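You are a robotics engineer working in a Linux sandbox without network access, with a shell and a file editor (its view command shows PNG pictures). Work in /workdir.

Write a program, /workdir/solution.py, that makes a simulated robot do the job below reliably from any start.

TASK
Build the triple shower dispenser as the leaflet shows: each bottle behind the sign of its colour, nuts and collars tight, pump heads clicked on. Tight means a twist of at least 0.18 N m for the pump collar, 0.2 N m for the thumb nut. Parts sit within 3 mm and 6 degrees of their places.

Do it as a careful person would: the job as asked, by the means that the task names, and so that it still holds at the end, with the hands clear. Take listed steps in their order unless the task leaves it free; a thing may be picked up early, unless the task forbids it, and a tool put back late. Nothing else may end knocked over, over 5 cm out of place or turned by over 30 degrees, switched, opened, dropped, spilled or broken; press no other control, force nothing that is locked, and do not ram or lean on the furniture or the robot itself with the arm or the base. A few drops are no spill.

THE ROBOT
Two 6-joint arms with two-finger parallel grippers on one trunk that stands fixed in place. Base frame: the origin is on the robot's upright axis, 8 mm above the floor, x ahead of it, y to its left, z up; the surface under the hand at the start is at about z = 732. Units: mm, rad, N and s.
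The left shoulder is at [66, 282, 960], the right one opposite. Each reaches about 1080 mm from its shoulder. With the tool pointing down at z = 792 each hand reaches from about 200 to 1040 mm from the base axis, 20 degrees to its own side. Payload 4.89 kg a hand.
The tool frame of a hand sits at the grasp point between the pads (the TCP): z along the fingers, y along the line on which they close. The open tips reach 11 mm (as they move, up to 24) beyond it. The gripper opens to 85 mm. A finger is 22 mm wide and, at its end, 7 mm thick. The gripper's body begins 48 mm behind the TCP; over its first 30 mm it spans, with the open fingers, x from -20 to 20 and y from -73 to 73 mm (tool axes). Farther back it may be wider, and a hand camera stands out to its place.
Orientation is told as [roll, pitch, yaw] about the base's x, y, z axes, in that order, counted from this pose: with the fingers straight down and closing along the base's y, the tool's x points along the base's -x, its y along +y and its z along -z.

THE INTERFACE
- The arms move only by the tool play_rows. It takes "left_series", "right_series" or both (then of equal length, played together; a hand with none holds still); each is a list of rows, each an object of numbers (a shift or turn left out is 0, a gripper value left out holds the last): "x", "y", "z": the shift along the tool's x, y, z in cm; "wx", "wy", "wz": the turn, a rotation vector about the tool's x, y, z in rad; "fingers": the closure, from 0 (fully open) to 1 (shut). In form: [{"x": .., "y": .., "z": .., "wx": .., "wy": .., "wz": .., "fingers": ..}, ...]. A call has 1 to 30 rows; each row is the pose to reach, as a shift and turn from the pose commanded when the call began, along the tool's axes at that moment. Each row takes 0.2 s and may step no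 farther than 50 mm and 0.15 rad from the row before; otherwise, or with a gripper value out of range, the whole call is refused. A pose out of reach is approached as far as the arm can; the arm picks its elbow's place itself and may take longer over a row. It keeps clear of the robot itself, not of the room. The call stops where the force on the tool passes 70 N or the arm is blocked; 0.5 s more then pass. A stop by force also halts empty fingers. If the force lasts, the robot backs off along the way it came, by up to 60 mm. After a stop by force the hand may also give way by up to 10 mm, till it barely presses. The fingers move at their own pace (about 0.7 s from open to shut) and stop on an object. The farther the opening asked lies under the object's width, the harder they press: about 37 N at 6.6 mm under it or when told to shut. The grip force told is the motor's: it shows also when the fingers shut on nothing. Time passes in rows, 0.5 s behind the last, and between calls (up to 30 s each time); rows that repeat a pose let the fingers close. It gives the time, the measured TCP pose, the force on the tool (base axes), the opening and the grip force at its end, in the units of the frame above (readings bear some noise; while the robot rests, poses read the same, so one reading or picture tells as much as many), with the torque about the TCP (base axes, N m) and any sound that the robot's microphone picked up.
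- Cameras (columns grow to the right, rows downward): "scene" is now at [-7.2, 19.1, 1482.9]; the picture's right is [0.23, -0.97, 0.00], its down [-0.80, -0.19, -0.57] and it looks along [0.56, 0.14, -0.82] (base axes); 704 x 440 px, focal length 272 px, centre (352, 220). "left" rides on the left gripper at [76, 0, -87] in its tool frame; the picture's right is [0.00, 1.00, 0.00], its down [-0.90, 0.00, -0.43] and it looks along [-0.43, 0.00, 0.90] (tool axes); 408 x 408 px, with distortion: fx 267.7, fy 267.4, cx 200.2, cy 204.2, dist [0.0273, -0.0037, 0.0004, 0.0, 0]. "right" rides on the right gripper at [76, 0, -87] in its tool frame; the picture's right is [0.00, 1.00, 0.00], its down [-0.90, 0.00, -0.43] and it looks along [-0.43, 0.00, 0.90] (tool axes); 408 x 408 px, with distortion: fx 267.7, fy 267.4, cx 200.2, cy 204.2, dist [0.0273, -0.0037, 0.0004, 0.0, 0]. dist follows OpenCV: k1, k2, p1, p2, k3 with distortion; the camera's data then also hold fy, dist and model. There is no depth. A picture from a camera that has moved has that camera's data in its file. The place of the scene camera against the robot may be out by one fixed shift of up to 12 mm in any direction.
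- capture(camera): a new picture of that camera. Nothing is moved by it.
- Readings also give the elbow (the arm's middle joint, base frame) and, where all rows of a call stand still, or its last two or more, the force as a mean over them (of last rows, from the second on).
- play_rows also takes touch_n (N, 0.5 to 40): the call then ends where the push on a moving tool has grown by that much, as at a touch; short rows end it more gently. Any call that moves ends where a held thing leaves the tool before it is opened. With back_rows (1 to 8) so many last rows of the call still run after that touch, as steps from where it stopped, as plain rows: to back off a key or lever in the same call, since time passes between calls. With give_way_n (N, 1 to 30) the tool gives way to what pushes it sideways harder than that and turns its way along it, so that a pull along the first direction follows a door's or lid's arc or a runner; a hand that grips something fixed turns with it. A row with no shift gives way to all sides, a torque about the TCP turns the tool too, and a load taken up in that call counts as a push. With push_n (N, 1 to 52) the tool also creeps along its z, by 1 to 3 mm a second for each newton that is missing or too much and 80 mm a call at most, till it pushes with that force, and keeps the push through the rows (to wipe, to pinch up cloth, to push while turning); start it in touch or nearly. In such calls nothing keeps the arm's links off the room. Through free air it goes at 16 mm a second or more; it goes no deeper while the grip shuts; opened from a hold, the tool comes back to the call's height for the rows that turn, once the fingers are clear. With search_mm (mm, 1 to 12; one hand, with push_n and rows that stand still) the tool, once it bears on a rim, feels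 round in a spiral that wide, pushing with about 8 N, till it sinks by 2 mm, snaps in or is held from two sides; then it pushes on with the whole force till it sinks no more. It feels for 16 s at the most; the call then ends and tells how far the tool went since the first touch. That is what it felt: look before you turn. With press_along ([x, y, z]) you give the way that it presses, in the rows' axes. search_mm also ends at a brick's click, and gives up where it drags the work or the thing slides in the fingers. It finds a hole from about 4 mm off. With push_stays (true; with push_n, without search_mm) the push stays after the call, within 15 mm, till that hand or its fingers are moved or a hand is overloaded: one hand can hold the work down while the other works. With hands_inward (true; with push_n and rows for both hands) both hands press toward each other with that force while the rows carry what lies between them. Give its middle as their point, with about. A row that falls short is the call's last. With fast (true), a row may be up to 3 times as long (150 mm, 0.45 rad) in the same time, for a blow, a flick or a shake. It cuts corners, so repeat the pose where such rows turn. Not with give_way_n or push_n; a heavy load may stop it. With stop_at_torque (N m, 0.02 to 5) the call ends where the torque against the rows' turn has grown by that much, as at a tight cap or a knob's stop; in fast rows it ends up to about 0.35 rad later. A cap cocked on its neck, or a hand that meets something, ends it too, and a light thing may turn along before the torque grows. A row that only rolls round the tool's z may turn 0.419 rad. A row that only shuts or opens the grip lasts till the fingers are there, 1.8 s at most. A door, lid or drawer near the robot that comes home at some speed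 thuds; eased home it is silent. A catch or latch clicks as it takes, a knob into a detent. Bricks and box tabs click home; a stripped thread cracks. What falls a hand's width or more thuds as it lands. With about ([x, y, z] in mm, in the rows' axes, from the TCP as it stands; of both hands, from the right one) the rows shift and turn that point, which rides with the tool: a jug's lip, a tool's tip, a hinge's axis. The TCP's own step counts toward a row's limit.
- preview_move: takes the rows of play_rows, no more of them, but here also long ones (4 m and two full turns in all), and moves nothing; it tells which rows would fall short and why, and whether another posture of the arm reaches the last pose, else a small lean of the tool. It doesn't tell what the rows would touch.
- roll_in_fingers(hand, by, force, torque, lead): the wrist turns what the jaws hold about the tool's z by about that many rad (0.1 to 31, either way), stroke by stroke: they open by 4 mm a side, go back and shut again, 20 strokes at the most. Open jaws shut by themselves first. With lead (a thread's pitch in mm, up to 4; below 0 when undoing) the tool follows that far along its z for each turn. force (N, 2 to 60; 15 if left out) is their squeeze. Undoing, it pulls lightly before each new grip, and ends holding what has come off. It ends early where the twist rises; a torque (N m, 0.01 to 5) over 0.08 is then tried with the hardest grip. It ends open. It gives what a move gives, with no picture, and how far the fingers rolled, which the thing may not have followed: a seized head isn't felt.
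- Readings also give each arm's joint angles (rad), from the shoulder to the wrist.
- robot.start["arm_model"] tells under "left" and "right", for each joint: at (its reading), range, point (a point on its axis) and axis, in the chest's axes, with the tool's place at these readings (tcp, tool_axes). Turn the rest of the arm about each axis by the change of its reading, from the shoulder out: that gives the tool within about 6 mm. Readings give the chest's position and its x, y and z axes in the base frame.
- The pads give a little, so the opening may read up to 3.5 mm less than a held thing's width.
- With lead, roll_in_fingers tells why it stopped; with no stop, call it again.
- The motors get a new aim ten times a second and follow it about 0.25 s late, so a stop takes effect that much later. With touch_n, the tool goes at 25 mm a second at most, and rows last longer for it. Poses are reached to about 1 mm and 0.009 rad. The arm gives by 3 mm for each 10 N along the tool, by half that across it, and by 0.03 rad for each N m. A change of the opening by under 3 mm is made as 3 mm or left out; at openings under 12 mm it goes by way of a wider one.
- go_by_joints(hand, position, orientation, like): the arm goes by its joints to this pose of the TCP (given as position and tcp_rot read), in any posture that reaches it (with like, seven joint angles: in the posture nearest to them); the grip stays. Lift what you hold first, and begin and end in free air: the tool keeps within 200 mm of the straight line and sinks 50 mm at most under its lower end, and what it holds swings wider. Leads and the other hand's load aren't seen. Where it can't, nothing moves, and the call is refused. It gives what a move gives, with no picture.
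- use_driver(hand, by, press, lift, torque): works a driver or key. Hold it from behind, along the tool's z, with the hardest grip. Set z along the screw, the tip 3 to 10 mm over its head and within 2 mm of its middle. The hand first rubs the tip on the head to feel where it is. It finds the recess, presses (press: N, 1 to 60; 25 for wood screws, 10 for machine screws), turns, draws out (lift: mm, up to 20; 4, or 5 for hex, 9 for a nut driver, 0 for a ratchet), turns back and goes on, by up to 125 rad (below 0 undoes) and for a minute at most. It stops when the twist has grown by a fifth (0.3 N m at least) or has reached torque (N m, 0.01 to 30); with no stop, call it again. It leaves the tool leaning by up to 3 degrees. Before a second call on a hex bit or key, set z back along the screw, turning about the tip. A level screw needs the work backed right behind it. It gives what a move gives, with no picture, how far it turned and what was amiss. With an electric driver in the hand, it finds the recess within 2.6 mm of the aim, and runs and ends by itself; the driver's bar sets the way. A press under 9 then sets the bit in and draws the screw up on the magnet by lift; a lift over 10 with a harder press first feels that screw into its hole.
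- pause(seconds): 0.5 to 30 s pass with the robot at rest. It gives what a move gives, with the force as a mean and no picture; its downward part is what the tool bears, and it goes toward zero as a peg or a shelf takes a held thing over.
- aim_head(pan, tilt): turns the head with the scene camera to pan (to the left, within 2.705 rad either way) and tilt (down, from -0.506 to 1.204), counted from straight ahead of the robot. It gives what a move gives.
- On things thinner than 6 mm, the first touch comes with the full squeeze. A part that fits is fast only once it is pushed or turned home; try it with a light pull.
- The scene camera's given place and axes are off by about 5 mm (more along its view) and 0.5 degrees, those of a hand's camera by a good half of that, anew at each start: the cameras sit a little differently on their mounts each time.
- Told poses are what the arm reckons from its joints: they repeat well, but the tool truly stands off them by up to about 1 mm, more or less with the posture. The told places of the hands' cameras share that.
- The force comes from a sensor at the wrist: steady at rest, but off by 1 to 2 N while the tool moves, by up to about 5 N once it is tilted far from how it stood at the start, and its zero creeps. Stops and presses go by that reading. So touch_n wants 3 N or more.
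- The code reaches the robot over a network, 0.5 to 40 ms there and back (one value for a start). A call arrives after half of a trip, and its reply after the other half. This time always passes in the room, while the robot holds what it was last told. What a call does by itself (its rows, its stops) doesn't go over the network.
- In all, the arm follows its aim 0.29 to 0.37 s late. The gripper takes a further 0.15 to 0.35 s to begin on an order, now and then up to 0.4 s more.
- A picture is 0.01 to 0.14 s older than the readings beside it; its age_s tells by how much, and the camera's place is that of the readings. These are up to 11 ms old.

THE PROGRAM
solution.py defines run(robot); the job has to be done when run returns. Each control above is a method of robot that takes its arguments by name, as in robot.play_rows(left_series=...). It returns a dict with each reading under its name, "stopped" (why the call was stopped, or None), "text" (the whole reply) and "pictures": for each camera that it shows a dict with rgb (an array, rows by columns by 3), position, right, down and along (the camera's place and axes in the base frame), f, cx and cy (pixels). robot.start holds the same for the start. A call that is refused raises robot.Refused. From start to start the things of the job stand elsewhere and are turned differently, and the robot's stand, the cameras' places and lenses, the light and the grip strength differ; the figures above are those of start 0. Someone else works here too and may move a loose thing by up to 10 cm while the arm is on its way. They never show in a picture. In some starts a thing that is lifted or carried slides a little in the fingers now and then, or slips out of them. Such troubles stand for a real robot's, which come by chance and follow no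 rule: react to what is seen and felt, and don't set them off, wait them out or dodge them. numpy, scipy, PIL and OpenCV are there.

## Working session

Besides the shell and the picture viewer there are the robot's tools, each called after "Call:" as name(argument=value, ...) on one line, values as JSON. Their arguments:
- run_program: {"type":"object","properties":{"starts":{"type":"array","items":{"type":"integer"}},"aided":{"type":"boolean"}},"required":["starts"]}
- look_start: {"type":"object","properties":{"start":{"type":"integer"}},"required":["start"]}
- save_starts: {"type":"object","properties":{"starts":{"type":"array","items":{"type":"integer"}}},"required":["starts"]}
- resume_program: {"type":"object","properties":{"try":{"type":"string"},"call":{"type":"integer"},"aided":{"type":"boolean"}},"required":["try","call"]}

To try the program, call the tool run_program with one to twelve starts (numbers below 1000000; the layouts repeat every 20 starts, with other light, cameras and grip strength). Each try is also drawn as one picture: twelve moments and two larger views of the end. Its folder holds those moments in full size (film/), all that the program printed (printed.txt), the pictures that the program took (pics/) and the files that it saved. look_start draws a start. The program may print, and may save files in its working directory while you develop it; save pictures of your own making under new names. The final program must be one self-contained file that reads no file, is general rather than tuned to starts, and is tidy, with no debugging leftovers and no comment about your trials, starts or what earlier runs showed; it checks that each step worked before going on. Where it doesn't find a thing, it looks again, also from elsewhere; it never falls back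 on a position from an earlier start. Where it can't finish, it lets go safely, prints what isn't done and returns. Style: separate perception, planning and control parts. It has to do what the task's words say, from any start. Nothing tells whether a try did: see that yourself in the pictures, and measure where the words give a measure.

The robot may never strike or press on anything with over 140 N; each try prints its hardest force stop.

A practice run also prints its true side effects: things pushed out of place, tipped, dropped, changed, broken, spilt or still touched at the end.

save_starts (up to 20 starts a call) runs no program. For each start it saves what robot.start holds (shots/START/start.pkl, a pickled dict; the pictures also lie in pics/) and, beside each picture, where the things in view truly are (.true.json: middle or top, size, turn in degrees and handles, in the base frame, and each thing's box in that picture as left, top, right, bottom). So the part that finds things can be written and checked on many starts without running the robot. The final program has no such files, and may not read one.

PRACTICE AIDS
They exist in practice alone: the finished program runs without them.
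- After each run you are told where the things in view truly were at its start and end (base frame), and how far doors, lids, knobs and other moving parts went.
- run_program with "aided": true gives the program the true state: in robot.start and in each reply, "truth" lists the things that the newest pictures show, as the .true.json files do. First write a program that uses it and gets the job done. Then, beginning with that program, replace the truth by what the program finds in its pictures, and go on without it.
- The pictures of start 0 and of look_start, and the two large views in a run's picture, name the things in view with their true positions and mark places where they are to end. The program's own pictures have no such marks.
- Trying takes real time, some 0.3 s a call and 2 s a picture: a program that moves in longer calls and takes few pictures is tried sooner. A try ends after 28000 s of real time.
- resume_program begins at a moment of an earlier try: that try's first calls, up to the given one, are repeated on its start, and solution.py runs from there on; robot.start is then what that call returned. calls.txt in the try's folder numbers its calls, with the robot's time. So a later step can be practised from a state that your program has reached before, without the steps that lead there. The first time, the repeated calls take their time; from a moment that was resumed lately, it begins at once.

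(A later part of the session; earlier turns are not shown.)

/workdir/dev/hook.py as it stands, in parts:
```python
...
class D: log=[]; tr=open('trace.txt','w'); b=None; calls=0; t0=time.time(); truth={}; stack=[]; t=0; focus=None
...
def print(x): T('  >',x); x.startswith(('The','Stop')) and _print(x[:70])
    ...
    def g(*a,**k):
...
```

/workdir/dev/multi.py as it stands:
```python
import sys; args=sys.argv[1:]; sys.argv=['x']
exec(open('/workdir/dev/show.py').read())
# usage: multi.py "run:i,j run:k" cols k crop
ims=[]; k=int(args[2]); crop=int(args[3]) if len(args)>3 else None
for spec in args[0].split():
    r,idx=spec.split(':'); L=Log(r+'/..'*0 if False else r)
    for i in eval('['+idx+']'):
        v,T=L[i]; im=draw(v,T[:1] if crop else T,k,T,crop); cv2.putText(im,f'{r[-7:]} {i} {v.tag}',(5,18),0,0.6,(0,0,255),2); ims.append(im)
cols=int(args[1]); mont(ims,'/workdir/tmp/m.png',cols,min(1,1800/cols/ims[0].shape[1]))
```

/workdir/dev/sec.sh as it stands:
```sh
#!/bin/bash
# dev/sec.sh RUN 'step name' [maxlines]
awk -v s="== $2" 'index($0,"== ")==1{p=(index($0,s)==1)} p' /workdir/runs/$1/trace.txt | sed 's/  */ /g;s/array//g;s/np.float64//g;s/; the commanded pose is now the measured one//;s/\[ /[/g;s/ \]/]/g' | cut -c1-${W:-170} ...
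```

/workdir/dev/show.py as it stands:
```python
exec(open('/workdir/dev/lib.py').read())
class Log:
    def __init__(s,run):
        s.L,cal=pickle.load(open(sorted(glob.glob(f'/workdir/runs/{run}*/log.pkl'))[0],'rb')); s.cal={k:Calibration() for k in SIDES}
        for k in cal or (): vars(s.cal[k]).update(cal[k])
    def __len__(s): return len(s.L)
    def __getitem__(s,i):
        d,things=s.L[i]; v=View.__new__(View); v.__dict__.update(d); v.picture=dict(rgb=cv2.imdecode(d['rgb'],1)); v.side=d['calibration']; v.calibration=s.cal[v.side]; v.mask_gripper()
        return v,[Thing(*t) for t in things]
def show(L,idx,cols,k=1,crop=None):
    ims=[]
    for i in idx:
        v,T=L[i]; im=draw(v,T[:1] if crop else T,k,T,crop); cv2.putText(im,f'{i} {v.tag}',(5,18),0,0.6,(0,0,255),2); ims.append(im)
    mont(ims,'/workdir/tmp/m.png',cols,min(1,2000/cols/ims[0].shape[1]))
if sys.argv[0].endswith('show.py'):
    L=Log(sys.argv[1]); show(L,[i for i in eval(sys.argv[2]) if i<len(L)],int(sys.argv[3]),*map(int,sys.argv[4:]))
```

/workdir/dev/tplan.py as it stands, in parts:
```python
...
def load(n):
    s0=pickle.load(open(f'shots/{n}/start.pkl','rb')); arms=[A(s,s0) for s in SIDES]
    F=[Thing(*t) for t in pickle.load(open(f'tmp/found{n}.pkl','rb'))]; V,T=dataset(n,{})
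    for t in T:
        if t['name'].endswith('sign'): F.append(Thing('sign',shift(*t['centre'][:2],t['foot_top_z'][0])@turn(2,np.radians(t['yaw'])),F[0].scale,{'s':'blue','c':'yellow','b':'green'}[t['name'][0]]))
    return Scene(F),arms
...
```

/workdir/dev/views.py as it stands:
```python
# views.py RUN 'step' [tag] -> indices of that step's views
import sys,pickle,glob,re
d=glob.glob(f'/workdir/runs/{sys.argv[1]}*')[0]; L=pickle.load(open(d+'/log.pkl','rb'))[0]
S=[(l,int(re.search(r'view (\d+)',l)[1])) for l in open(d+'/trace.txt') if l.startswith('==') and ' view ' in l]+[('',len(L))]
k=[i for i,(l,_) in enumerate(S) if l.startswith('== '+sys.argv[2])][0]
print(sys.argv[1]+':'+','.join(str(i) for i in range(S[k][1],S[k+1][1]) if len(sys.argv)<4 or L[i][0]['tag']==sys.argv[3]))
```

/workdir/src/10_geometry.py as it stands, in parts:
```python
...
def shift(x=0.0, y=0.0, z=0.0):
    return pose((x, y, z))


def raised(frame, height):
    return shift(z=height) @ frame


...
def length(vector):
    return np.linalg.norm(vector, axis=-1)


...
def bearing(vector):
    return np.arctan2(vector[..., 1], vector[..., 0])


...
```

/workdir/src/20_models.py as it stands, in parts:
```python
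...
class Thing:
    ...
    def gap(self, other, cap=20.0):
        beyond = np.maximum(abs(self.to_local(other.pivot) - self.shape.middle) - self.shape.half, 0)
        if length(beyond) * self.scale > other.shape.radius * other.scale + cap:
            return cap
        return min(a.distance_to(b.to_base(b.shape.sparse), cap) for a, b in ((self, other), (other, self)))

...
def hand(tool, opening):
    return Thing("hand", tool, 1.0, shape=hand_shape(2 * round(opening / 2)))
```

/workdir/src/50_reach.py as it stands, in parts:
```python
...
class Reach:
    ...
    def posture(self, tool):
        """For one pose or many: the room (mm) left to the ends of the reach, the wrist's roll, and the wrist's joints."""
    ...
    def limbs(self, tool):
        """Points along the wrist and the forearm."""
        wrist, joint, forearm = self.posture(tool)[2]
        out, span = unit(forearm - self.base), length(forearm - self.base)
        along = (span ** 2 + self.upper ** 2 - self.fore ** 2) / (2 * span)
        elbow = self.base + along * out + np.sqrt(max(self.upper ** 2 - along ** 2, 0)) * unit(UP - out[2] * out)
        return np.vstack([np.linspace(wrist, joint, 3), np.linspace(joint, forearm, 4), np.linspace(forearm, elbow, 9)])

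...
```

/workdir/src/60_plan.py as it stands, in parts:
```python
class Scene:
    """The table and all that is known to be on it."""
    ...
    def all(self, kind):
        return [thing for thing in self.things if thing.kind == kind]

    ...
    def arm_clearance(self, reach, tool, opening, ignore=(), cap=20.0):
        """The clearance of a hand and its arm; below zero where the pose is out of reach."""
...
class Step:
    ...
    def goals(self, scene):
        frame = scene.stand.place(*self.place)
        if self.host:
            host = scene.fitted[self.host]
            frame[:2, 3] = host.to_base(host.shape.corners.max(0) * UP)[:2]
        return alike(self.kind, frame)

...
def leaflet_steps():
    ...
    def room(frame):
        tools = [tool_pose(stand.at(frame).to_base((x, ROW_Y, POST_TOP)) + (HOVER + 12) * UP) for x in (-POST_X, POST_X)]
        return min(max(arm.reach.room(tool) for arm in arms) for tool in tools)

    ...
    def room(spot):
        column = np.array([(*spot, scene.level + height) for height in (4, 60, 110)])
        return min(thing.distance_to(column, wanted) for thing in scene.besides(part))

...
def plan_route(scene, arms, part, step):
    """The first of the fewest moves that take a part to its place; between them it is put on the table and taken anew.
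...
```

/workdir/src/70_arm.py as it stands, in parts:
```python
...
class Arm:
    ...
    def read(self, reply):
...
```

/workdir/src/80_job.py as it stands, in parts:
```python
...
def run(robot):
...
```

```bash
cd /workdir && W=150 dev/sec.sh 038_start155 'middle head' 90
```

```text
== middle head view 133 call 696 t 1533 real 1855
 pick right at [409.1 -280.2 9.6] up 0 cost 0.0 tilt 0 lift 30 
 sight [0.3 -0.4 -0.4] [0. 0. 0.2] like 0.88 0.89
 held 22.0/21.8 t1554.2
 stand 0.49 [0. 2.6 0.] [0. 0. -0.4]
 lower [-0.5 0.8 25.9] [0.1 -0.1 -0.] [0.2 -0.3 0.3]
 push (8,) {'search_mm': 3} [3.2 0.6 -0.3] [0. 0.1 -1.1] [-1.7 0.3 6.8]
 stand 0.52 [0.1 0.2 0.] [0. 0. 0.]
 lower [-0.1 -1. 25.6] [-0.3 0.1 0.2] [0.5 1. 0.4]
 push (8,) {'search_mm': 3} [2.5 1.3 -0.2] [0.4 -0.3 -1.] [-2.1 0.1 5.7]
 stand 0.48 [-0.1 -0.2 0.] [0. 0. -0.]
 lower [0.7 -0.5 25.4] [-0. -0.4 0.2] [0.8 0.3 -0.3]
 push (8,) {'search_mm': 3} [2.2 -0.9 -0.2] [0.2 0.2 -0.2] [-2.7 1. 6.5]
 !! the head does not go in in insert [view 139 call 739]
 > middle head: the head does not go in
 lower [0.5 -0.6 4.6] [-0.2 -0.3 -0.] [-1.2 -0.3 -1.1]
 stand 0.72 [0.4 0.1 0.] [0. 0. 0.]
 search head [('0.86', ([410. , -280.6, 9.2]), 0)]
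 pick left at [410. -280.6 9.2] up 0 cost 0.0 tilt 0 lift 30 
 sight [0.7 -0.3 0.] [0. 0. -0.] like 0.86 0.87
 held 22.0/21.8 t1736.4
 !! the stand is not where it was in track_stand [view 150 call 799]
 > middle head: the stand is not where it was
 lower [-0.3 -0.1 1.] [-0.4 0.3 -0.2] [0.1 0.5 1.5]
 stand 0.72 [-0.2 -0. 0.] [0. 0. 0.1]
 search head [('0.87', ([410.2, -280.4, 9.2]), 0)]
 pick right at [410.2 -280.4 9.2] up 0 cost 0.0 tilt 0 lift 30 
 sight [-0. -0.2 0.] [0. 0. -0.] like 0.85 0.88
 held 22.0/21.8 t1827.2
 stand 0.48 [-0.2 -0.1 0.] [0. 0. -0.]
 lower [1.3 0.1 25.4] [0.3 -0. 0.2] [-0.7 0.3 -0.1]
 push (8,) {'search_mm': 3} [1.8 0.5 0.] [-0. 0.1 -0.6] [-1.9 0.1 6.3]
 stand 0.50 [0.1 0.1 0.] [0. 0. -0.]
 lower [0.7 -0.5 25.3] [-0.2 -0.4 0.1] [0. 0.2 -0.1]
 push (8,) {'search_mm': 3} [2.5 0.8 -0.1] [0.2 0.5 -1.1] [-1.5 0.1 6.]
 stand 0.49 [0. -0. 0.] [0. 0. -0.]
 lower [0.3 -0.5 25.2] [-0.2 0.2 0.3] [-0.4 0.8 0.2]
 push (8,) {'search_mm': 3} [2.5 -0.5 -0.1] [0.3 -0.2 -0.4] [-1.7 -0.1 5.8]
 !! the head does not go in in insert [view 163 call 875]
 > middle head: the head does not go in
 lower [0.3 -1.1 3.7] [-0.4 0.1 0.1] [0. 0.6 -0.8]
 stand 0.71 [0.1 0.1 0.] [0. 0. 0.]
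 search head [('0.84', ([411.5, -281.4, 9.2]), 0)]
 pick left at [411.5 -281.4 9.2] up 0 cost 0.0 tilt 0 lift 30 
 sight [0.7 -0.1 0.2] [0. 0. -0.1] like 0.86 0.88
 held 22.0/21.8 t2006.8
 stand 0.64 [0.1 -0. 0.] [0. 0. 0.1]
 lower [0. -0.4 9.6] [-0.1 -0.2 0.1] [-0.5 -0.4 0.5]
 push (12,) {} [0.7 -0.1 -3.9] [0. -0.1 0.] [-2. 1.4 12.3]
 push (20,) {} [0.4 -0.1 -1.2] [0. -0.1 -0.] [-3.3 2.3 21.2]
 ~ t2030.3 | heard snap open 22.0 [533.3 68.2 904.8] [-3.8 2.2 28.2]
 push (28,) {} [-0.6 0. -4.2] [-0. -0.3 -0.1] [-3.8 2.2 28.2]
 stand 0.69 [-0.1 -0.1 0.] [0. 0. 0.1]
 verify 0.76 [0. 0. 0.] [0. 0. -0.8]
```

```bash
cd /workdir && grep -n "force\|N;" runs/038_start158/trace.txt | grep -v "touch" | cut -c1-250 | head; W=150 dev/sec.sh 038_start158 'yellow sign' 40;  W=150 dev/sec.sh 038_start158 'right head' 60
```

```text
22:    ~ t276.9 stopped in row 9 (left hand): the force on the tool passed its limit at 102 N (the readings are from after the stop); th | heard  open 63.2 [362.4 398.9 809.8] [-0.9 -0.9  1. ]
== yellow sign view 33 call 144 t 242 real 340
 search yellow sign [('0.89', ([305.9, 396.1, 4.9]), 0)]
 pick left at [305.9 396.1 4.9] up 0 cost 3.6 tilt 45 lift 30 
 sight [0. 0.4 -0.1] [0. 0. 0.2] like 0.87 0.90
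 ~ t276.9 stopped in row 9 (left hand): the force on the tool passed its limit at 102 N (the readings are from after the stop); th | heard open 63.2 [
 !! the fingers met something on the way to the yellow sign in grip [view 38 call 165]
 > yellow sign: the fingers met something on the way to the yellow sign
 stand 0.80 [-0.3 -0.7 0.] [0. 0. -0.]
 search yellow sign [('0.87', ([306. , 396.4, 4.8]), 0)]
 pick left at [306. 396.4 4.8] up 0 cost 3.6 tilt 45 lift 30 
 sight [-0.1 0.2 -0.5] [0. 0. 0.2] like 0.87 0.90
 held 52.8/52.5 t350.1
 stand 0.77 [-0.4 0.2 0.] [0. 0. 0.]
 lower [0.4 -0.1 -2.1] [-0.1 0.2 -0.1] [1.4 0.8 0.2]
 stand 0.74 [0.3 -0.1 0.] [0. 0. 0.]
 verify 0.94 [-0.4 -0.1 -2.1] [0. 0. -0.]
== right head view 162 call 834 t 1825 real 2040
 pick right at [393.5 -247.3 11.] up 0 cost 0.0 tilt 0 lift 30 
 sight [0.2 0.4 -2.8] [0. 0. -0.] like 0.88 0.89
 held 25.3/24.9 t1846.1
 ~ t1851.0 stopped in row 7 (right hand): the held thing left the tool | heard open 0.0 [437.6 -156.6 857.5] [0.8 0.3 -0.7]
 !! the head slipped out of the fingers in travel [view 165 call 852]
 > right head: the head slipped out of the fingers
 stand 0.76 [0.2 0.2 0.] [0. 0. 0.]
 search head [('0.83', ([426.7, -286. , 1.5]), 13)]
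 pick right at [426.7 -286. 1.5] up 14 cost 0.0 tilt 0 lift 30 
 sight [0.3 -0.3 0.] [0. -0. 0.2] like 0.87 0.87
 held 25.3/24.9 t1928.8
 stand 0.74 [-0.1 -0.3 0.] [0. 0. -0.]
 lower [0.1 0.2 9.5] [0. -0.2 -0.1] [0.1 -0.7 -0.1]
 push (12,) {} [0.3 0.2 -1.9] [0.1 -0.2 0.] [0.4 -0.2 10.3]
 push (20,) {} [0.1 -0.3 -2.9] [0.1 -0.2 0.] [-1.3 -0.1 21.5]
 push (28,) {} [0. 0.7 -0.9] [-0. -0. -0.] [-1.8 -2.2 27.8]
 ~ t1957.8 | heard snap open 25.3 [514.3 4.5 923.5] [-1.4 -0.4 23.]
 push (24,) twist {} [0.4 -0.4 -5.9] [0. 0.3 -0.1] [-1.4 -0.4 23.]
 stand 0.74 [-0.1 -0.1 0.] [0. 0. -0.1]
 verify 0.81 [0. 0. 0.] [0. 0. -1.7]
 stand 0.68 [0.5 0.4 0.] [0. 0. 0.2]
```

```bash
cd /workdir && sed -n 22p runs/038_start158/trace.txt; sed -n 155,168p runs/038_start158/calls.txt | cut -c1-330; ls runs/038_start158/film | head -20; python3 dev/multi.py "038_start158:36,37,38" 3 1
```

```text
    ~ t276.9 stopped in row 9 (left hand): the force on the tool passed its limit at 102 N (the readings are from after the stop); th | heard  open 63.2 [362.4 398.9 809.8] [-0.9 -0.9  1. ]
155 270.6 s play_rows
156 271.6 s pause
157 271.6 s capture
158 273.5 s play_rows
159 274.5 s pause
160 276.9 s play_rows
161 277.9 s pause
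162 279.0 s play_rows
163 280.0 s pause
164 281.9 s play_rows
165 282.9 s pause
166 284.6 s play_rows
167 285.6 s pause
168 286.7 s play_rows
00_0s.png
01_41s.png
02_132s.png
03_192s.png
04_271s.png
05_380s.png
06_592s.png
07_866s.png
08_1147s.png
09_1348s.png
10_1788s.png
11_1997s.png
```

View /workdir/tmp/m.png

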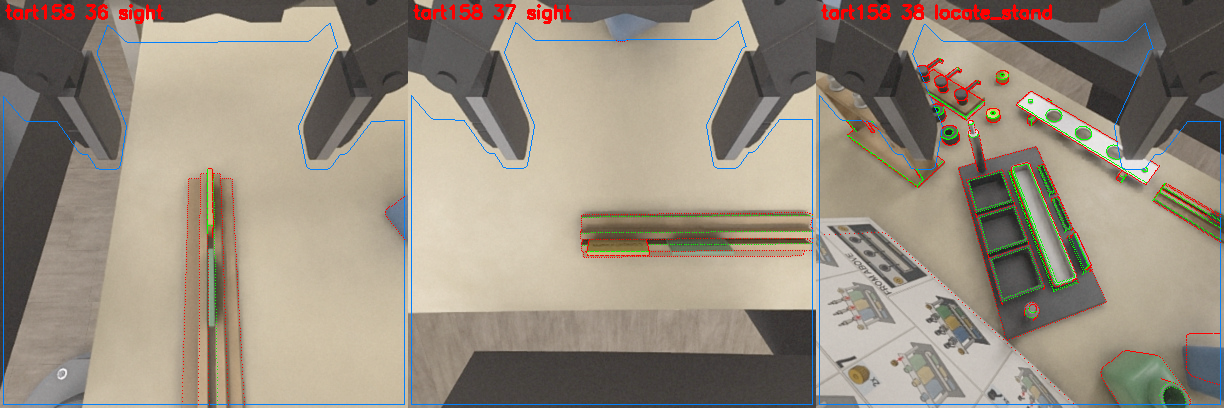

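```bash
cd /workdir && cat src/50_reach.py; grep -n "def hand" -B22 -A14 src/20_models.py
```

```text
# =============================================================================
# PLANNING: reach, clearance, paths, views and grasps
# =============================================================================
TOOL_DOWN = pose(axes=np.diag([-1.0, 1.0, -1.0]))
CAMERA_AT = np.array([76.0, 0.0, -87.0])
CAMERA_TILT = 0.445
FULL_OPENING = 85.0
LIMB_RADIUS = 65.0


def lean_and_yaw(tool):
    """Splits a tool's attitude into a yaw about the vertical and a lean (a level rotation vector)."""
    axis = np.cross(-UP, tool[:3, 2])
    lean = unit(axis) * np.arctan2(length(axis), -tool[2, 2])
    level = Rotation.from_rotvec(-lean).as_matrix() @ tool[:3, :3]
    return lean, bearing(-level[:, 0])


def tool_pose(position, yaw=0.0, lean=(0, 0, 0)):
    return nudged(pose(position) @ turn(2, yaw) @ TOOL_DOWN, spin=lean)


def camera_pose(target, distance, yaw, tilt):
    """The tool pose whose camera looks at a target, facing the yaw and tilted from straight down."""
    tool = turn(2, yaw) @ turn(1, CAMERA_TILT - tilt) @ TOOL_DOWN
    sight = np.array([np.cos(yaw) * np.sin(tilt), np.sin(yaw) * np.sin(tilt), -np.cos(tilt)])
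    return pose(target - distance * sight - tool[:3, :3] @ CAMERA_AT) @ tool


def straight(start, end, step, turn_step=0.13, least=1):
    move, spin = difference(start, end)
    count = int(max(least, np.ceil(length(move) / step), np.ceil(length(spin) / turn_step)))
    return [nudged(start, move * i / count, spin * i / count) for i in range(1, count + 1)]


class Reach:
    """The inverse kinematics of one arm, in its elbow-up posture."""

    def __init__(self, model, chest):
        points, axes = np.array(model["point"]) + chest, np.array(model["axis"])
        self.base = points[0]
        self.upper = length(np.cross(points[3] - points[1], axes[1]))
        self.fore = length(np.cross(points[4] - points[3], axes[1]))
        self.aside = (points[5] - points[0]) @ axes[1]
        self.wrist = abs((points[6] - points[5]) @ axes[5])
        self.hand = abs((np.array(model["tcp"]) + chest - points[5]) @ axes[6])
        self.roll_limit = model["range"][-1][1]

    def heading(self, tool):
        wrist = tool[..., :3, 3] - self.hand * tool[..., :3, 2] - self.base
        return bearing(wrist) - np.arcsin(self.aside / np.maximum(length(wrist[..., :2]), abs(self.aside)))

    def posture(self, tool):
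        """For one pose or many: the room (mm) left to the ends of the reach, the wrist's roll, and the wrist's joints."""
        heading, fingers, camera_side = self.heading(tool), tool[..., :3, 2], tool[..., :3, 0]
        ahead = np.stack([np.cos(heading), np.sin(heading), 0 * heading], -1)
        across = np.cross(UP, ahead)
        link = unit(np.cross(fingers, across))
        wrist = tool[..., :3, 3] - self.hand * fingers - self.base
        joint = wrist - self.wrist * link
        span = np.hypot(dot(joint, ahead), joint[..., 2])
        roll = np.arctan2(dot(camera_side, np.cross(fingers, link)), -dot(camera_side, link))
        nearest = np.clip(-dot(self.base[:2], joint[..., :2]) / length(joint[..., :2]) ** 2, 0, 1)
        to_trunk = length(self.base[:2] + nearest[..., None] * joint[..., :2])
        room = np.min([self.upper + self.fore - span, span - 165, 200 * (self.roll_limit - abs(roll)),
                       300 * (0.93 - abs(dot(fingers, across))), dot(joint, ahead) - 60, 3 * (to_trunk - 215)], axis=0)
        return room, roll, self.base + np.array([wrist, joint, joint - self.aside * across])

    def limbs(self, tool):
        """Points along the wrist and the forearm."""
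        wrist, joint, forearm = self.posture(tool)[2]
        out, span = unit(forearm - self.base), length(forearm - self.base)
        along = (span ** 2 + self.upper ** 2 - self.fore ** 2) / (2 * span)
        elbow = self.base + along * out + np.sqrt(max(self.upper ** 2 - along ** 2, 0)) * unit(UP - out[2] * out)
        return np.vstack([np.linspace(wrist, joint, 3), np.linspace(joint, forearm, 4), np.linspace(forearm, elbow, 9)])

    def room(self, tool):
        return self.posture(tool)[0]

    def cost(self, tool):
        """How awkward tool poses are; infinite where they are out of reach or the fingers do not point down enough."""
        room, roll, _ = self.posture(tool)
        tilt = np.arccos(np.clip(-tool[..., 2, 2], -1, 1))
        crossing = ramp(abs(tool[..., 1, 3] - self.base[1]), 250, 850)
        cost = 2 * tilt + 4 * abs(tool[..., 2, 1]) + 0.1 * abs(roll) + ramp(room, 50, 6) + 0.8 * crossing
        return np.where((room < 6) | (tilt > 1.16), np.inf, cost)

    def sweep(self, start, end, step=40.0):
        """Poses along a line on which the wrist turns the way that keeps it inside its range."""
        (lean_a, yaw_a), (lean_b, yaw_b) = lean_and_yaw(start), lean_and_yaw(end)
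        yaw_a, yaw_b = (near + wrap(yaw - near) for yaw, near in
                        ((yaw_a, self.heading(start) + self.posture(start)[1]),
                         (yaw_b, self.heading(end) + self.posture(end)[1])))
        move = end[:3, 3] - start[:3, 3]
        count = int(max(1, np.ceil(length(move) / step), np.ceil((abs(yaw_b - yaw_a) + length(lean_b - lean_a)) / 0.14)))
        return [tool_pose(start[:3, 3] + move * t, yaw_a + (yaw_b - yaw_a) * t, lean_a + (lean_b - lean_a) * t)
                for t in np.arange(1, count + 1) / count]


157-            near[near] = self.shape.hides(self.to_local(eye), self.to_local((points - 1.5 * sight)[near]), 0.3)
158-        return near
159-
160-
161-def tip_depth(opening):
162-    """How far the finger tips reach beyond the TCP."""
163-    return np.sqrt(57.2 ** 2 - (opening / 2 - 5.6) ** 2) - 32.7
164-
165-
166-def fingers_and_palm(opening):
167-    """Convex solids in the tool frame."""
168-    half, tip = opening / 2, tip_depth(opening)
169-    finger = [block(11, 3.7, tip - 37, tip, y=half + 3.7),
170-              block(7.5, 3, tip - 40, tip - 6, y=half + 10),
171-              np.vstack([block(19.5, 6, tip - 48, tip - 38, y=half + 7.3), block(19.5, 6, -82, -76, y=12.7)]),
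172-              np.vstack([block(14, 12, tip - 56, tip - 43, y=half + 20),
173-                         block(14, 12, -74 - 0.4 * half, -62 - 0.4 * half, y=50 + 0.2 * half)])]
174-    palm = np.vstack([rectangle(15, 21, -48), rectangle(17, 42, -78)])
175-    return finger + [corners * (1, -1, 1) for corners in finger] + [palm]
176-
177-
178-@functools.cache
179:def hand_shape(opening):
180-    wrist = [block(17, 42, -101, -77), np.vstack([ring(42, z, count=12) for z in (-290, -100)])]
181-    camera = np.vstack([block(17, 16, -113, -83, x=76), block(4, 8, -124, -112, x=36)])
182-    return Shape(fingers_and_palm(opening) + wrist + [camera, block(12, 19, -118, -83, x=-41)], step=5.0)
183-
184-
185:def hand(tool, opening):
186-    return Thing("hand", tool, 1.0, shape=hand_shape(2 * round(opening / 2)))
187-
188-
```

View /workdir/runs/038_start158/film/04_271s.png

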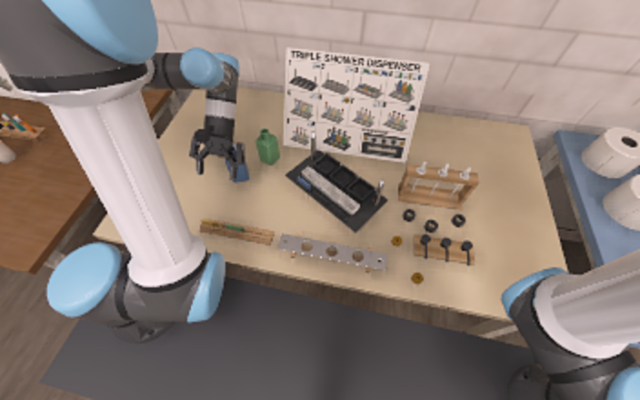

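```bash
cd /workdir && cat dev/troute.py; cat dev/bench.py | head -40
```

```text
# usage: troute.py RUN view step : plan the route for the focus thing of that view
import sys; args=sys.argv[1:]; sys.argv=['x']; __name__='x'
exec(open('/workdir/dev/tplan.py').read()); exec(open('/workdir/dev/show.py').read().split('\n',1)[1])
L=Log(args[0]); v,T=L[int(args[1])]; n=int(args[0].split('start')[1])%20; _,arms=load(n); sc=Scene(T); st=leaflet_steps()
si=[str(s) for s in st].index(args[2])
for s in st[:si]: sc.fitted[s]=min(sc.all(s.kind),key=lambda t:length(t.position-s.goals(sc)[0][:3,3]))
tl=lambda t:np.degrees(np.arccos(-t[2,2].clip(-1,1)))
for p in sc.loose(st[si].kind,st[si].colour):
    print(p.position-[0,0,sc.level],180-tl(p.frame))
    for k in range(5):
        t0=time.time(); m=plan_route(sc,arms,p,st[si])
        if not m: print('  none'); break
        print('  ',m.arm.side,'w%.0f %.0f>%.0f up %.0f'%(m.grasp.width,tl(p.frame@m.grasp.frame),tl(m.goal@m.grasp.frame),180-tl(m.goal)),m.goal[:3,3],'t%.0f'%(time.time()-t0)); p.frame=m.goal
        if m.final: break
    sc.things.remove(p)
import sys; args=sys.argv[1:]; sys.argv=['x']
exec(open('/workdir/dev/show.py').read())
def truth_of(v,t):
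    c=[u for u in getattr(v,'truth',[]) if t.kind in u['name']]
    u=min(c,key=lambda u:length(u['centre']-t.pivot)) if c else None
    return u if u and length(u['centre']-t.pivot)<16 else None
def pairs(runs,tags=('sight','verify')):
    for r in runs:
        L=Log(r); i=0; seen={}
        while i<len(L)-1:
            tag=L.L[i][0]['tag']
            if tag in tags and L.L[i+1][0]['tag']==tag:
                key=(tag,L.L[i][1][0][0],tuple((L.L[i][1][0][1][:2,3]//15))); seen[key]=seen.get(key,0)+1
                if seen[key]<2:
                    (a,_),(b,T)=L[i],L[i+1]; yield r,i,tag,[a,b],T[0],T[1:],truth_of(b,T[0])
                i+=2
            else: i+=1
```

```bash
cd /workdir && cat > dev/base.py <<'EOF'
import sys; args=sys.argv[1:]; sys.argv=['x']; __name__='x'
exec(open('/workdir/dev/tplan.py').read()); exec(open('/workdir/dev/show.py').read().split('\n',1)[1])
def state(run,i,step=None):
    L=Log(run); v,T=L[i]; n=int(run.split('start')[1])%20; _,arms=load(n); sc=Scene(T); st=leaflet_steps()
    if step:
        si=[str(s) for s in st].index(step)
        for s in st[:si]: sc.fitted[s]=min(sc.all(s.kind),key=lambda t:length(t.position-s.goals(sc)[0][:3,3]))
        st=st[si]
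    return L,v,T,sc,arms,st
EOF
cat > /tmp/t.py <<'EOF'
exec(open('/workdir/dev/base.py').read())
L,v,T,sc,arms,st=state('038_start158',37,'yellow sign')
p=T[0]; m=plan_route(sc,arms,p,st); g=p.frame@m.grasp.frame
print(v.tool.round(2),g.round(2))
for t in sc.all('bottle'): print(t,t.position,t.scale)
for back in range(150,-1,-10):
    tool=g@shift(z=-back); h=hand(tool,m.grasp.opening)
    print(back,tool[:3,3],'%.1f'%sc.arm_clearance(m.arm.reach,tool,m.grasp.opening,[p]),'%.1f'%sc.arm_clearance(m.arm.reach,tool,85),[(str(t),round(h.gap(t,40),1)) for t in T if h.gap(t,40)<39], 'room %.0f'%m.arm.reach.room(tool))
for i in range(38,70):
    v,T=L[i]
    if T[0].kind=='bottle' and T[0].colour=='blue': print(i,T[0].position,np.degrees(bearing(T[0].frame[:3,0])))
EOF
python3 /tmp/t.py
```

```text
[[ -0.71  -0.02  -0.71 413.7 ]
 [ -0.01   1.    -0.01 398.15]
 [  0.71  -0.    -0.71 848.83]
 [  0.     0.     0.     1.  ]] [[ -0.71  -0.02  -0.71 328.61]
 [ -0.01   1.    -0.01 396.55]
 [  0.71   0.    -0.71 763.44]
 [  0.     0.     0.     1.  ]]
blue bottle [500.3  388.58 729.94] 1.0544363657438025
yellow bottle [586.12 474.93 731.55] 1.0544363657438025
green bottle [591.1  319.41 730.27] 1.0544363657438025
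150 [434.65 398.75 869.51] 20.0 20.0 [('blue bottle', np.float64(23.9))] room 238
140 [427.58 398.61 862.44] 20.0 20.0 [('blue bottle', np.float64(22.8))] room 237
130 [420.51 398.46 855.37] 18.4 18.4 [('blue bottle', np.float64(18.4))] room 237
120 [413.44 398.31 848.3 ] 10.9 10.9 [('blue bottle', np.float64(10.9))] room 236
110 [406.37 398.17 841.22] 6.2 6.2 [('blue bottle', np.float64(6.2))] room 236
100 [399.3  398.02 834.15] 1.2 1.2 [('blue bottle', np.float64(1.2))] room 235
90 [392.23 397.87 827.08] -4.0 -4.0 [('blue bottle', np.float64(-4.0))] room 234
80 [385.16 397.73 820.01] -5.0 -5.0 [('blue bottle', np.float64(-5.0))] room 234
70 [378.09 397.58 812.94] -5.0 -5.0 [('blue bottle', np.float64(-5.0))] room 233
60 [371.02 397.43 805.87] -2.3 -2.3 [('blue bottle', np.float64(-2.3))] room 232
50 [363.95 397.29 798.8 ] 2.1 2.1 [('yellow sign', np.float64(35.4)), ('holder', np.float64(36.7)), ('blue bottle', np.float64(2.1))] room 228
40 [356.88 397.14 791.73] 6.0 6.0 [('yellow sign', np.float64(28.4)), ('holder', np.float64(29.7)), ('blue bottle', np.float64(6.0))] room 219
30 [349.81 396.99 784.66] 6.0 6.0 [('yellow sign', np.float64(21.3)), ('holder', np.float64(22.6)), ('blue bottle', np.float64(6.0))] room 211
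20 [342.74 396.85 777.58] 6.0 6.0 [('yellow sign', np.float64(14.2)), ('holder', np.float64(15.5)), ('blue bottle', np.float64(6.0))] room 202
10 [335.67 396.7  770.51] 7.1 7.1 [('yellow sign', np.float64(5.7)), ('holder', np.float64(8.5)), ('blue bottle', np.float64(7.1))] room 194
0 [328.61 396.55 763.44] 1.4 6.1 [('yellow sign', np.float64(5.7)), ('holder', np.float64(1.4)), ('blue bottle', np.float64(7.1))] room 185
59 [500.3  388.58 729.94] 115.37996370824442
60 [500.3  388.58 729.94] 115.37996370824442
61 [513.66 392.23 730.95] 125.92594855957823
62 [513.66 392.23 730.95] 125.92594855957823
63 [513.66 392.23 730.95] 125.92594855957823
64 [513.66 392.23 730.95] 125.92594855957823
65 [513.66 392.23 730.95] 125.92594855957823
66 [513.66 392.23 730.95] 125.92594855957823
67 [513.43 392.09 730.95] 126.12611140108895
68 [513.43 392.09 730.95] 126.12611140108895
69 [513.64 392.18 761.38] 125.80948627812052
```

```bash
cd /workdir && python3 dev/multi.py "038_start155:136,138,149,173,139,141" 3 1; cat > /tmp/t.py <<'EOF'
exec(open('/workdir/dev/base.py').read())
L,v,T,sc,arms,st=state('038_start155',136,'middle head')
p=T[0]; arm=arms[1]
print(v.tool.round(2), p.position, st.goals(sc)[0][:3,3])
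for dz in range(0,31,3):
    tool=raised(v.tool,-dz); h=hand(tool,22)
    print(dz,tool[:3,3],'%.1f'%sc.arm_clearance(arm.reach,tool,22,[p]),[(str(t),round(h.gap(t,40),1)) for t in T[1:] if h.gap(t,40)<39], 'room %.0f roll %.2f'%arm.reach.posture(tool)[:2])
print(arm.reach.limbs(v.tool)); print(sc.leaflet.frame)
EOF
python3 /tmp/t.py; grep -n "== middle head" -A8 runs/038_start155/trace.txt | cut -c1-200 | head -5; grep -n "verify\|==" runs/038_start155/trace.txt | sed -n 20,45p | cut -c1-100
```

```text
[[ -0.96  -0.27   0.   532.85]
 [ -0.27   0.96   0.01  66.21]
 [ -0.     0.01  -1.   933.07]
 [  0.     0.     0.     1.  ]] [532.71  66.41 900.27] [532.89  65.62 871.43]
0 [532.85  66.21 933.07] 20.0 [('head', np.float64(25.2)), ('insert', np.float64(33.0)), ('insert', np.float64(27.2)), ('insert', np.float64(33.3))] room 214 roll -0.32
3 [532.85  66.21 930.07] 20.0 [('head', np.float64(25.2)), ('insert', np.float64(32.0)), ('insert', np.float64(24.2)), ('insert', np.float64(33.3))] room 215 roll -0.32
6 [532.85  66.21 927.07] 20.0 [('head', np.float64(25.2)), ('insert', np.float64(32.0)), ('insert', np.float64(21.2)), ('insert', np.float64(33.3))] room 216 roll -0.32
9 [532.85  66.21 924.07] 18.2 [('head', np.float64(25.2)), ('insert', np.float64(32.0)), ('insert', np.float64(18.2)), ('insert', np.float64(33.3))] room 217 roll -0.32
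12 [532.85  66.21 921.07] 15.3 [('head', np.float64(25.2)), ('insert', np.float64(32.0)), ('insert', np.float64(15.3)), ('insert', np.float64(33.3))] room 218 roll -0.32
15 [532.85  66.21 918.07] 12.3 [('collar', np.float64(38.9)), ('collar', np.float64(37.8)), ('collar', np.float64(37.8)), ('head', np.float64(25.2)), ('insert', np.float64(32.0)), ('insert', np.float64(12.3)), ('insert', np.float64(33.3))] room 219 roll -0.32
18 [532.85  66.21 915.07] 9.3 [('yellow bottle', np.float64(39.0)), ('collar', np.float64(35.6)), ('collar', np.float64(34.8)), ('collar', np.float64(34.8)), ('head', np.float64(25.2)), ('insert', np.float64(31.5)), ('insert', np.float64(9.3)), ('insert', np.float64(31.5))] room 220 roll -0.32
21 [532.85  66.21 912.07] 6.9 [('blue bottle', np.float64(36.3)), ('yellow bottle', np.float64(35.9)), ('green bottle', np.float64(36.3)), ('collar', np.float64(32.6)), ('collar', np.float64(31.8)), ('collar', np.float64(31.8)), ('head', np.float64(25.2)), ('insert', np.float64(28.7)), ('insert', np.float64(6.9)), ('insert', np.float64(29.9))] room 221 roll -0.32
24 [532.85  66.21 909.07] 6.8 [('blue bottle', np.float64(33.3)), ('yellow bottle', np.float64(32.9)), ('green bottle', np.float64(33.3)), ('collar', np.float64(29.7)), ('collar', np.float64(28.8)), ('collar', np.float64(28.9)), ('head', np.float64(25.2)), ('insert', np.float64(28.6)), ('insert', np.float64(6.8)), ('insert', np.float64(29.9))] room 222 roll -0.32
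27 [532.85  66.21 906.07] 6.8 [('blue bottle', np.float64(30.4)), ('yellow bottle', np.float64(29.9)), ('green bottle', np.float64(31.8)), ('collar', np.float64(27.0)), ('collar', np.float64(25.8)), ('collar', np.float64(28.7)), ('head', np.float64(25.2)), ('insert', np.float64(28.5)), ('insert', np.float64(6.8)), ('insert', np.float64(29.9))] room 223 roll -0.32
30 [532.85  66.21 903.07] 6.8 [('blue bottle', np.float64(29.9)), ('yellow bottle', np.float64(26.9)), ('green bottle', np.float64(31.8)), ('collar', np.float64(27.1)), ('collar', np.float64(22.8)), ('collar', np.float64(28.7)), ('head', np.float64(25.1)), ('insert', np.float64(28.5)), ('insert', np.float64(6.8)), ('insert', np.float64(29.9))] room 224 roll -0.32
[[ 532.85   64.45 1175.03]
 [ 491.55   36.3  1174.82]
 [ 450.26    8.15 1174.61]
 [ 450.26    8.15 1174.61]
 [ 475.41  -28.76 1174.61]
 [ 500.57  -65.67 1174.61]
 [ 525.73 -102.57 1174.61]
 [ 525.73 -102.57 1174.61]
 [ 488.67 -127.83 1194.34]
 [ 451.61 -153.09 1214.06]
 [ 414.56 -178.35 1233.79]
 [ 377.5  -203.61 1253.51]
 [ 340.44 -228.87 1273.24]
 [ 303.38 -254.13 1292.96]
 [ 266.32 -279.39 1312.69]
 [ 229.27 -304.65 1332.41]]
[[ -0.07   1.     0.   694.77]
 [ -1.    -0.07   0.   -28.83]
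 [  0.     0.     1.   733.35]
 [  0.     0.     0.     1.  ]]
158:== middle head view 133 call 696 t 1533 real 1855
159-  pick right at [ 409.1 -280.2    9.6] up 0 cost 0.0 tilt 0 lift 30 
160-    sight [ 0.3 -0.4 -0.4] [0.  0.  0.2] like 0.88 0.89
161-    held 22.0/21.8 t1554.2
162-    stand 0.49 [0.  2.6 0. ] [ 0.   0.  -0.4]
90:    verify 0.88 [-0.1 -0.   0. ] [0. 0. 0.]
91:== left insert view 90 call 449 t 965 real 1066
98:    verify 0.84 [ 0.4 -0.   0. ] [0. 0. 0.]
99:== middle insert view 96 call 484 t 1024 real 1113
106:    verify 0.69 [-0.2  0.3 -0.6] [0. 0. 0.]
107:== right insert view 102 call 519 t 1079 real 1161
114:    verify 0.86 [-0.1  0.4 -0.5] [0. 0. 0.]
115:== left collar view 108 call 554 t 1133 real 1208
124:    verify 0.78 [ 0.5  0.5 -0.8] [0. 0. 0.]
125:== middle collar view 114 call 587 t 1237 real 1358
134:    verify 0.83 [ 1.1  0.4 -0.2] [0. 0. 0.]
135:== right collar view 120 call 621 t 1350 real 1536
144:    verify 0.77 [ 0.4 -0.1 -0.5] [ 0.  0. -0.]
145:== left head view 126 call 654 t 1456 real 1704
157:    verify 0.83 [0. 0. 0.] [0.  0.  0.3]
158:== middle head view 133 call 696 t 1533 real 1855
211:    verify 0.76 [0. 0. 0.] [ 0.   0.  -0.8]
212:== right head view 177 call 953 t 2043 real 2761
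232:    verify 0.81 [0. 0. 0.] [0.  0.  0.3]
234:== inspect tray 0.77 [-0.9 -0.5  0. ] [ 0.  0. -0.]
235:== inspect blue sign 0.90 [ 0.3  0.4 -1.2] [ 0.  0. -0.]
236:== inspect yellow sign 0.92 [-0.7  0.  -0.1] [0.  0.  0.1]
237:== inspect green sign 0.31 [17.5 19.9 -6.6] [  0.    0.  -12.7]
238:== green sign view 197 call 1060 t 2224 real 2946
349:    verify 0.87 [-0.2 -0.5 -0.9] [0.  0.  0.3]
```

View /workdir/tmp/m.png

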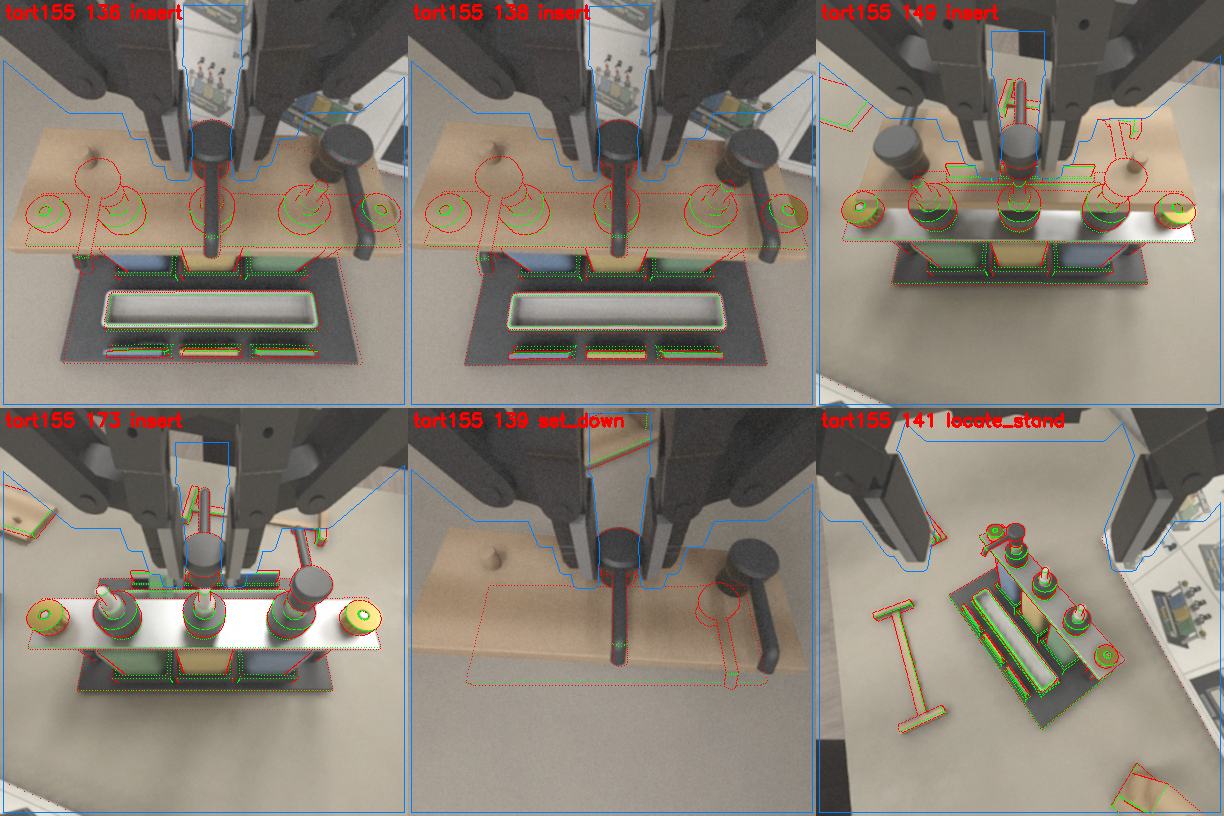

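```bash
cd /workdir && W=130 dev/sec.sh 038_start155 'right head' 22; W=130 dev/sec.sh 038_start155 'green sign view 197' 120 | grep -v "stand 0\|!!" | head -70; python3 dev/views.py 038_start155 'right head'; python3 dev/multi.py "038_start155:135,148,159,172,179,180,181,196" 4 1
```

```text
== right head view 177 call 953 t 2043 real 2761
 pick right at [405.7 -338.9 9.6] up 0 cost 0.0 tilt 0 lift 30 
 sight [-2.6 -0.6 -0.8] [0. 0. -6.3] like 0.86 0.87
 held 22.0/21.8 t2071.4
 hold SLID (1.0,) [-0. 0.3 0.1] [0. 0.1 -12.3] view 180
 !! the stand is not where it was in track_stand [view 181 call 975]
 > right head: the stand is not where it was
 lower [0.4 0.2 8.4] [0.3 -0. -0.3] [-0.6 0.9 0.6]
 stand 0.70 [-0. 0.2 0.] [0. 0. -0.2]
 search head [('0.86', ([401.4, -338.6, 8.8]), 0)]
 pick right at [401.4 -338.6 8.8] up 0 cost 0.0 tilt 0 lift 30 
 sight [-0. -0.1 0.4] [0. 0. -0.1] like 0.88 0.88
 held 22.0/21.8 t2169.1
 stand 0.70 [-0.1 -0.7 0.] [0. 0. 0.]
 lower [-0.1 0.5 9.3] [0.1 -0. -0.2] [-0.6 0. -0.9]
 push (12,) {} [0.3 -0.1 -3.9] [0.2 -0.1 0.] [-1.2 0.8 10.7]
 push (20,) {} [0.4 0.1 -0.9] [0. -0.1 -0.] [-3. -0.2 19.4]
 ~ t2192.2 | heard snap open 22.0 [551.1 9.5 904.9] [-3.3 -2.5 26.6]
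 push (28,) {} [0.3 0.5 -4.5] [-0.1 -0.1 -0.] [-3.3 -2.5 26.6]
 stand 0.69 [0.1 0.4 0.] [0. 0. -0.]
 verify 0.81 [0. 0. 0.] [0. 0. 0.3]
 stand 0.61 [0.3 -0.3 0.] [0. 0. 0.1]
== green sign view 197 call 1060 t 2224 real 2946
 search green sign [('0.56', ([461.8, 5.4, 42.4]), 149)]
 search green sign [('0.70', ([480. , 12.4, 18.5]), 41)]
 search green sign [('-0.00', ([405. , 318.1, 5.1]), 0)]
 search holder [('0.90', ([387.7, 378.8, 0.]), 0)]
 search green sign [('0.54', ([478.5, 1.5, 34.8]), 103)]
 search green sign [('0.78', ([480.5, 3.2, 29.2]), 97)]
 pick right at [480. 12.4 18.5] up 42 cost 2.5 tilt 15 lift 30 
 sight [2. 1.1 -0.8] [0. 0. 2.4] like 0.52 0.58
 held 4.9/3.7 t2391.5
 hold SLID () [-0.9 -0.1 -1.7] [0.1 0.1 -0.7] view 213
 lower [0.7 0.8 18.6] [0.2 0.1 0.1] [-0.6 0.5 0.6]
 push (8,) {'search_mm': 3} [-3.3 2.6 -0.6] [-0.3 -0.9 1.2] [6.9 -4.3 10.1]
 lower [-0.9 0.8 17.4] [0.2 0.2 -0.] [4. 4.1 -0.1]
 push (8,) {'search_mm': 3} [2.5 -8.5 -0.5] [-0.4 0.6 -0.2] [3.9 3.2 6.5]
 hold SLID (0.0,) [-1.9 -0.1 -2.4] [0.1 3.4 0.5] view 216
 lower [-0.4 -0.8 18.7] [-0.1 -0.1 0.2] [2.6 -0.1 0.1]
 push (8,) {'search_mm': 3} [2. 0.1 -1.2] [0.5 1.9 -0.1] [-0.4 1.7 7.7]
 > green sign: the green sign does not go in
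 lower [-0.2 -0.4 8.] [-0.3 -0.1 -0.2] [-0.1 3.7 -4.3]
 search green sign [('0.57', ([464.3, 2.8, 38.2]), 138)]
 search green sign [('0.83', ([482.5, 5.5, 26.]), 89)]
 pick right at [482.5 5.5 26.] up 90 cost 4.0 tilt 105 lift 30 RELAY
 sight [0.3 -0.1 0.5] [0. -0. 1.] like 0.79 0.83
 held 3.4/3.7 t2588.5
 lower [0.7 -0.5 -1.4] [-0.1 0. 0.1] [-1.3 2.2 0.7]
 search green sign [('0.69', ([405.4, -92.4, 1.4]), 89)]
 search green sign [('0.66', ([405.2, -92.1, 1.2]), 87)]
 search green sign [('0.00', ([386.2, 386.2, 5.1]), 0)]
 search holder [('0.91', ([387.6, 379.8, 0.]), 0)]
 search green sign [('0.82', ([405.4, -91.8, 0.]), 90)]
 search green sign [('0.79', ([405.4, -91.5, 0.6]), 90)]
 pick right at [405.4 -92.4 1.4] up 90 cost 3.0 tilt 45 lift 30 
 sight [0.2 0.3 -0.2] [-0. -0. 0.3] like 0.83 0.87
 > green sign: the fingers did not close on the green sign
 search green sign [('0.77', ([405.7, -86.6, 1.]), 89)]
 pick right at [405.7 -86.6 1.] up 90 cost 3.6 tilt 45 lift 30 
 sight [-0.3 -0.1 0.] [0. 0. -0.1] like 0.78 0.83
 > green sign: the fingers did not close on the green sign
 search green sign [('0.87', ([407.6, -89.5, 1.]), 89)]
 pick right at [407.6 -89.5 1.] up 90 cost 3.6 tilt 45 lift 30 
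 sight [0.2 -0. 0.] [0. -0. 0.4] like 0.83 0.86
 > green sign: the fingers did not close on the green sign
 search green sign [('0.81', ([405.9, -76. , 0.8]), 89)]
 search green sign [('0.62', ([405.3, -76.1, 1.5]), 88)]
 search green sign [('0.00', ([388.6, 372. , 5.1]), 0)]
 search holder [('0.91', ([387.5, 379.6, 0.]), 0)]
 search green sign [('0.88', ([405.1, -75.4, 0.6]), 90)]
 search green sign [('0.88', ([405.1, -75.4, 1.1]), 92)]
 pick right at [405.9 -76. 0.8] up 90 cost 3.6 tilt 45 lift 30 
 sight [-0.4 0.3 0.] [-0. -0. 0.2] like 0.79 0.85
 ~ t3134.3 stopped in row 1 (right hand): the held thing left the tool | heard open 0.0 [379.6 -84. 761.2] [0.3 4.8 -5.8]
 > green sign: the fingers did not close on the green sign
 search green sign [('0.75', ([407.6, -72.7, 0.5]), 89)]
 search green sign [('0.62', ([534.9, 35.4, 42.9]), 134)]
 search green sign [('-0.00', ([385. , 385.1, 5.1]), 0)]
 search holder [('0.89', ([387.5, 378.8, 0.]), 0)]
 search green sign [('0.85', ([407.1, -72.4, 0.8]), 89)]
 search green sign [('0.85', ([407.1, -72.3, 1.1]), 91)]
 pick right at [407.6 -72.7 0.5] up 90 cost 3.6 tilt 45 lift 30 
 sight [-0.3 0. 0.5] [0. -0. -0.] like 0.87 0.90
 > green sign: the fingers did not close on the green sign
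 search green sign [('0.76', ([408.7, -72.8, 0.4]), 89)]
 search green sign [('0.72', ([408.3, -72.8, 1.2]), 89)]
 search green sign [('-0.00', ([385.4, 383.9, 5.1]), 0)]
 search holder [('0.89', ([387.7, 380. , 0.]), 0)]
 search green sign [('0.89', ([408.4, -72.3, -0.1]), 89)]
 search green sign [('0.87', ([408.6, -72.3, 0.9]), 92)]
 pick right at [408.7 -72.8 0.4] up 90 cost 3.6 tilt 45 lift 30 
 sight [-0.3 0.2 0.] [0. 0. -0.] like 0.80 0.86
038_start155:177,178,179,180,181,182,183,184,185,186,187,188,189,190,191,192,193,194,195,196
```

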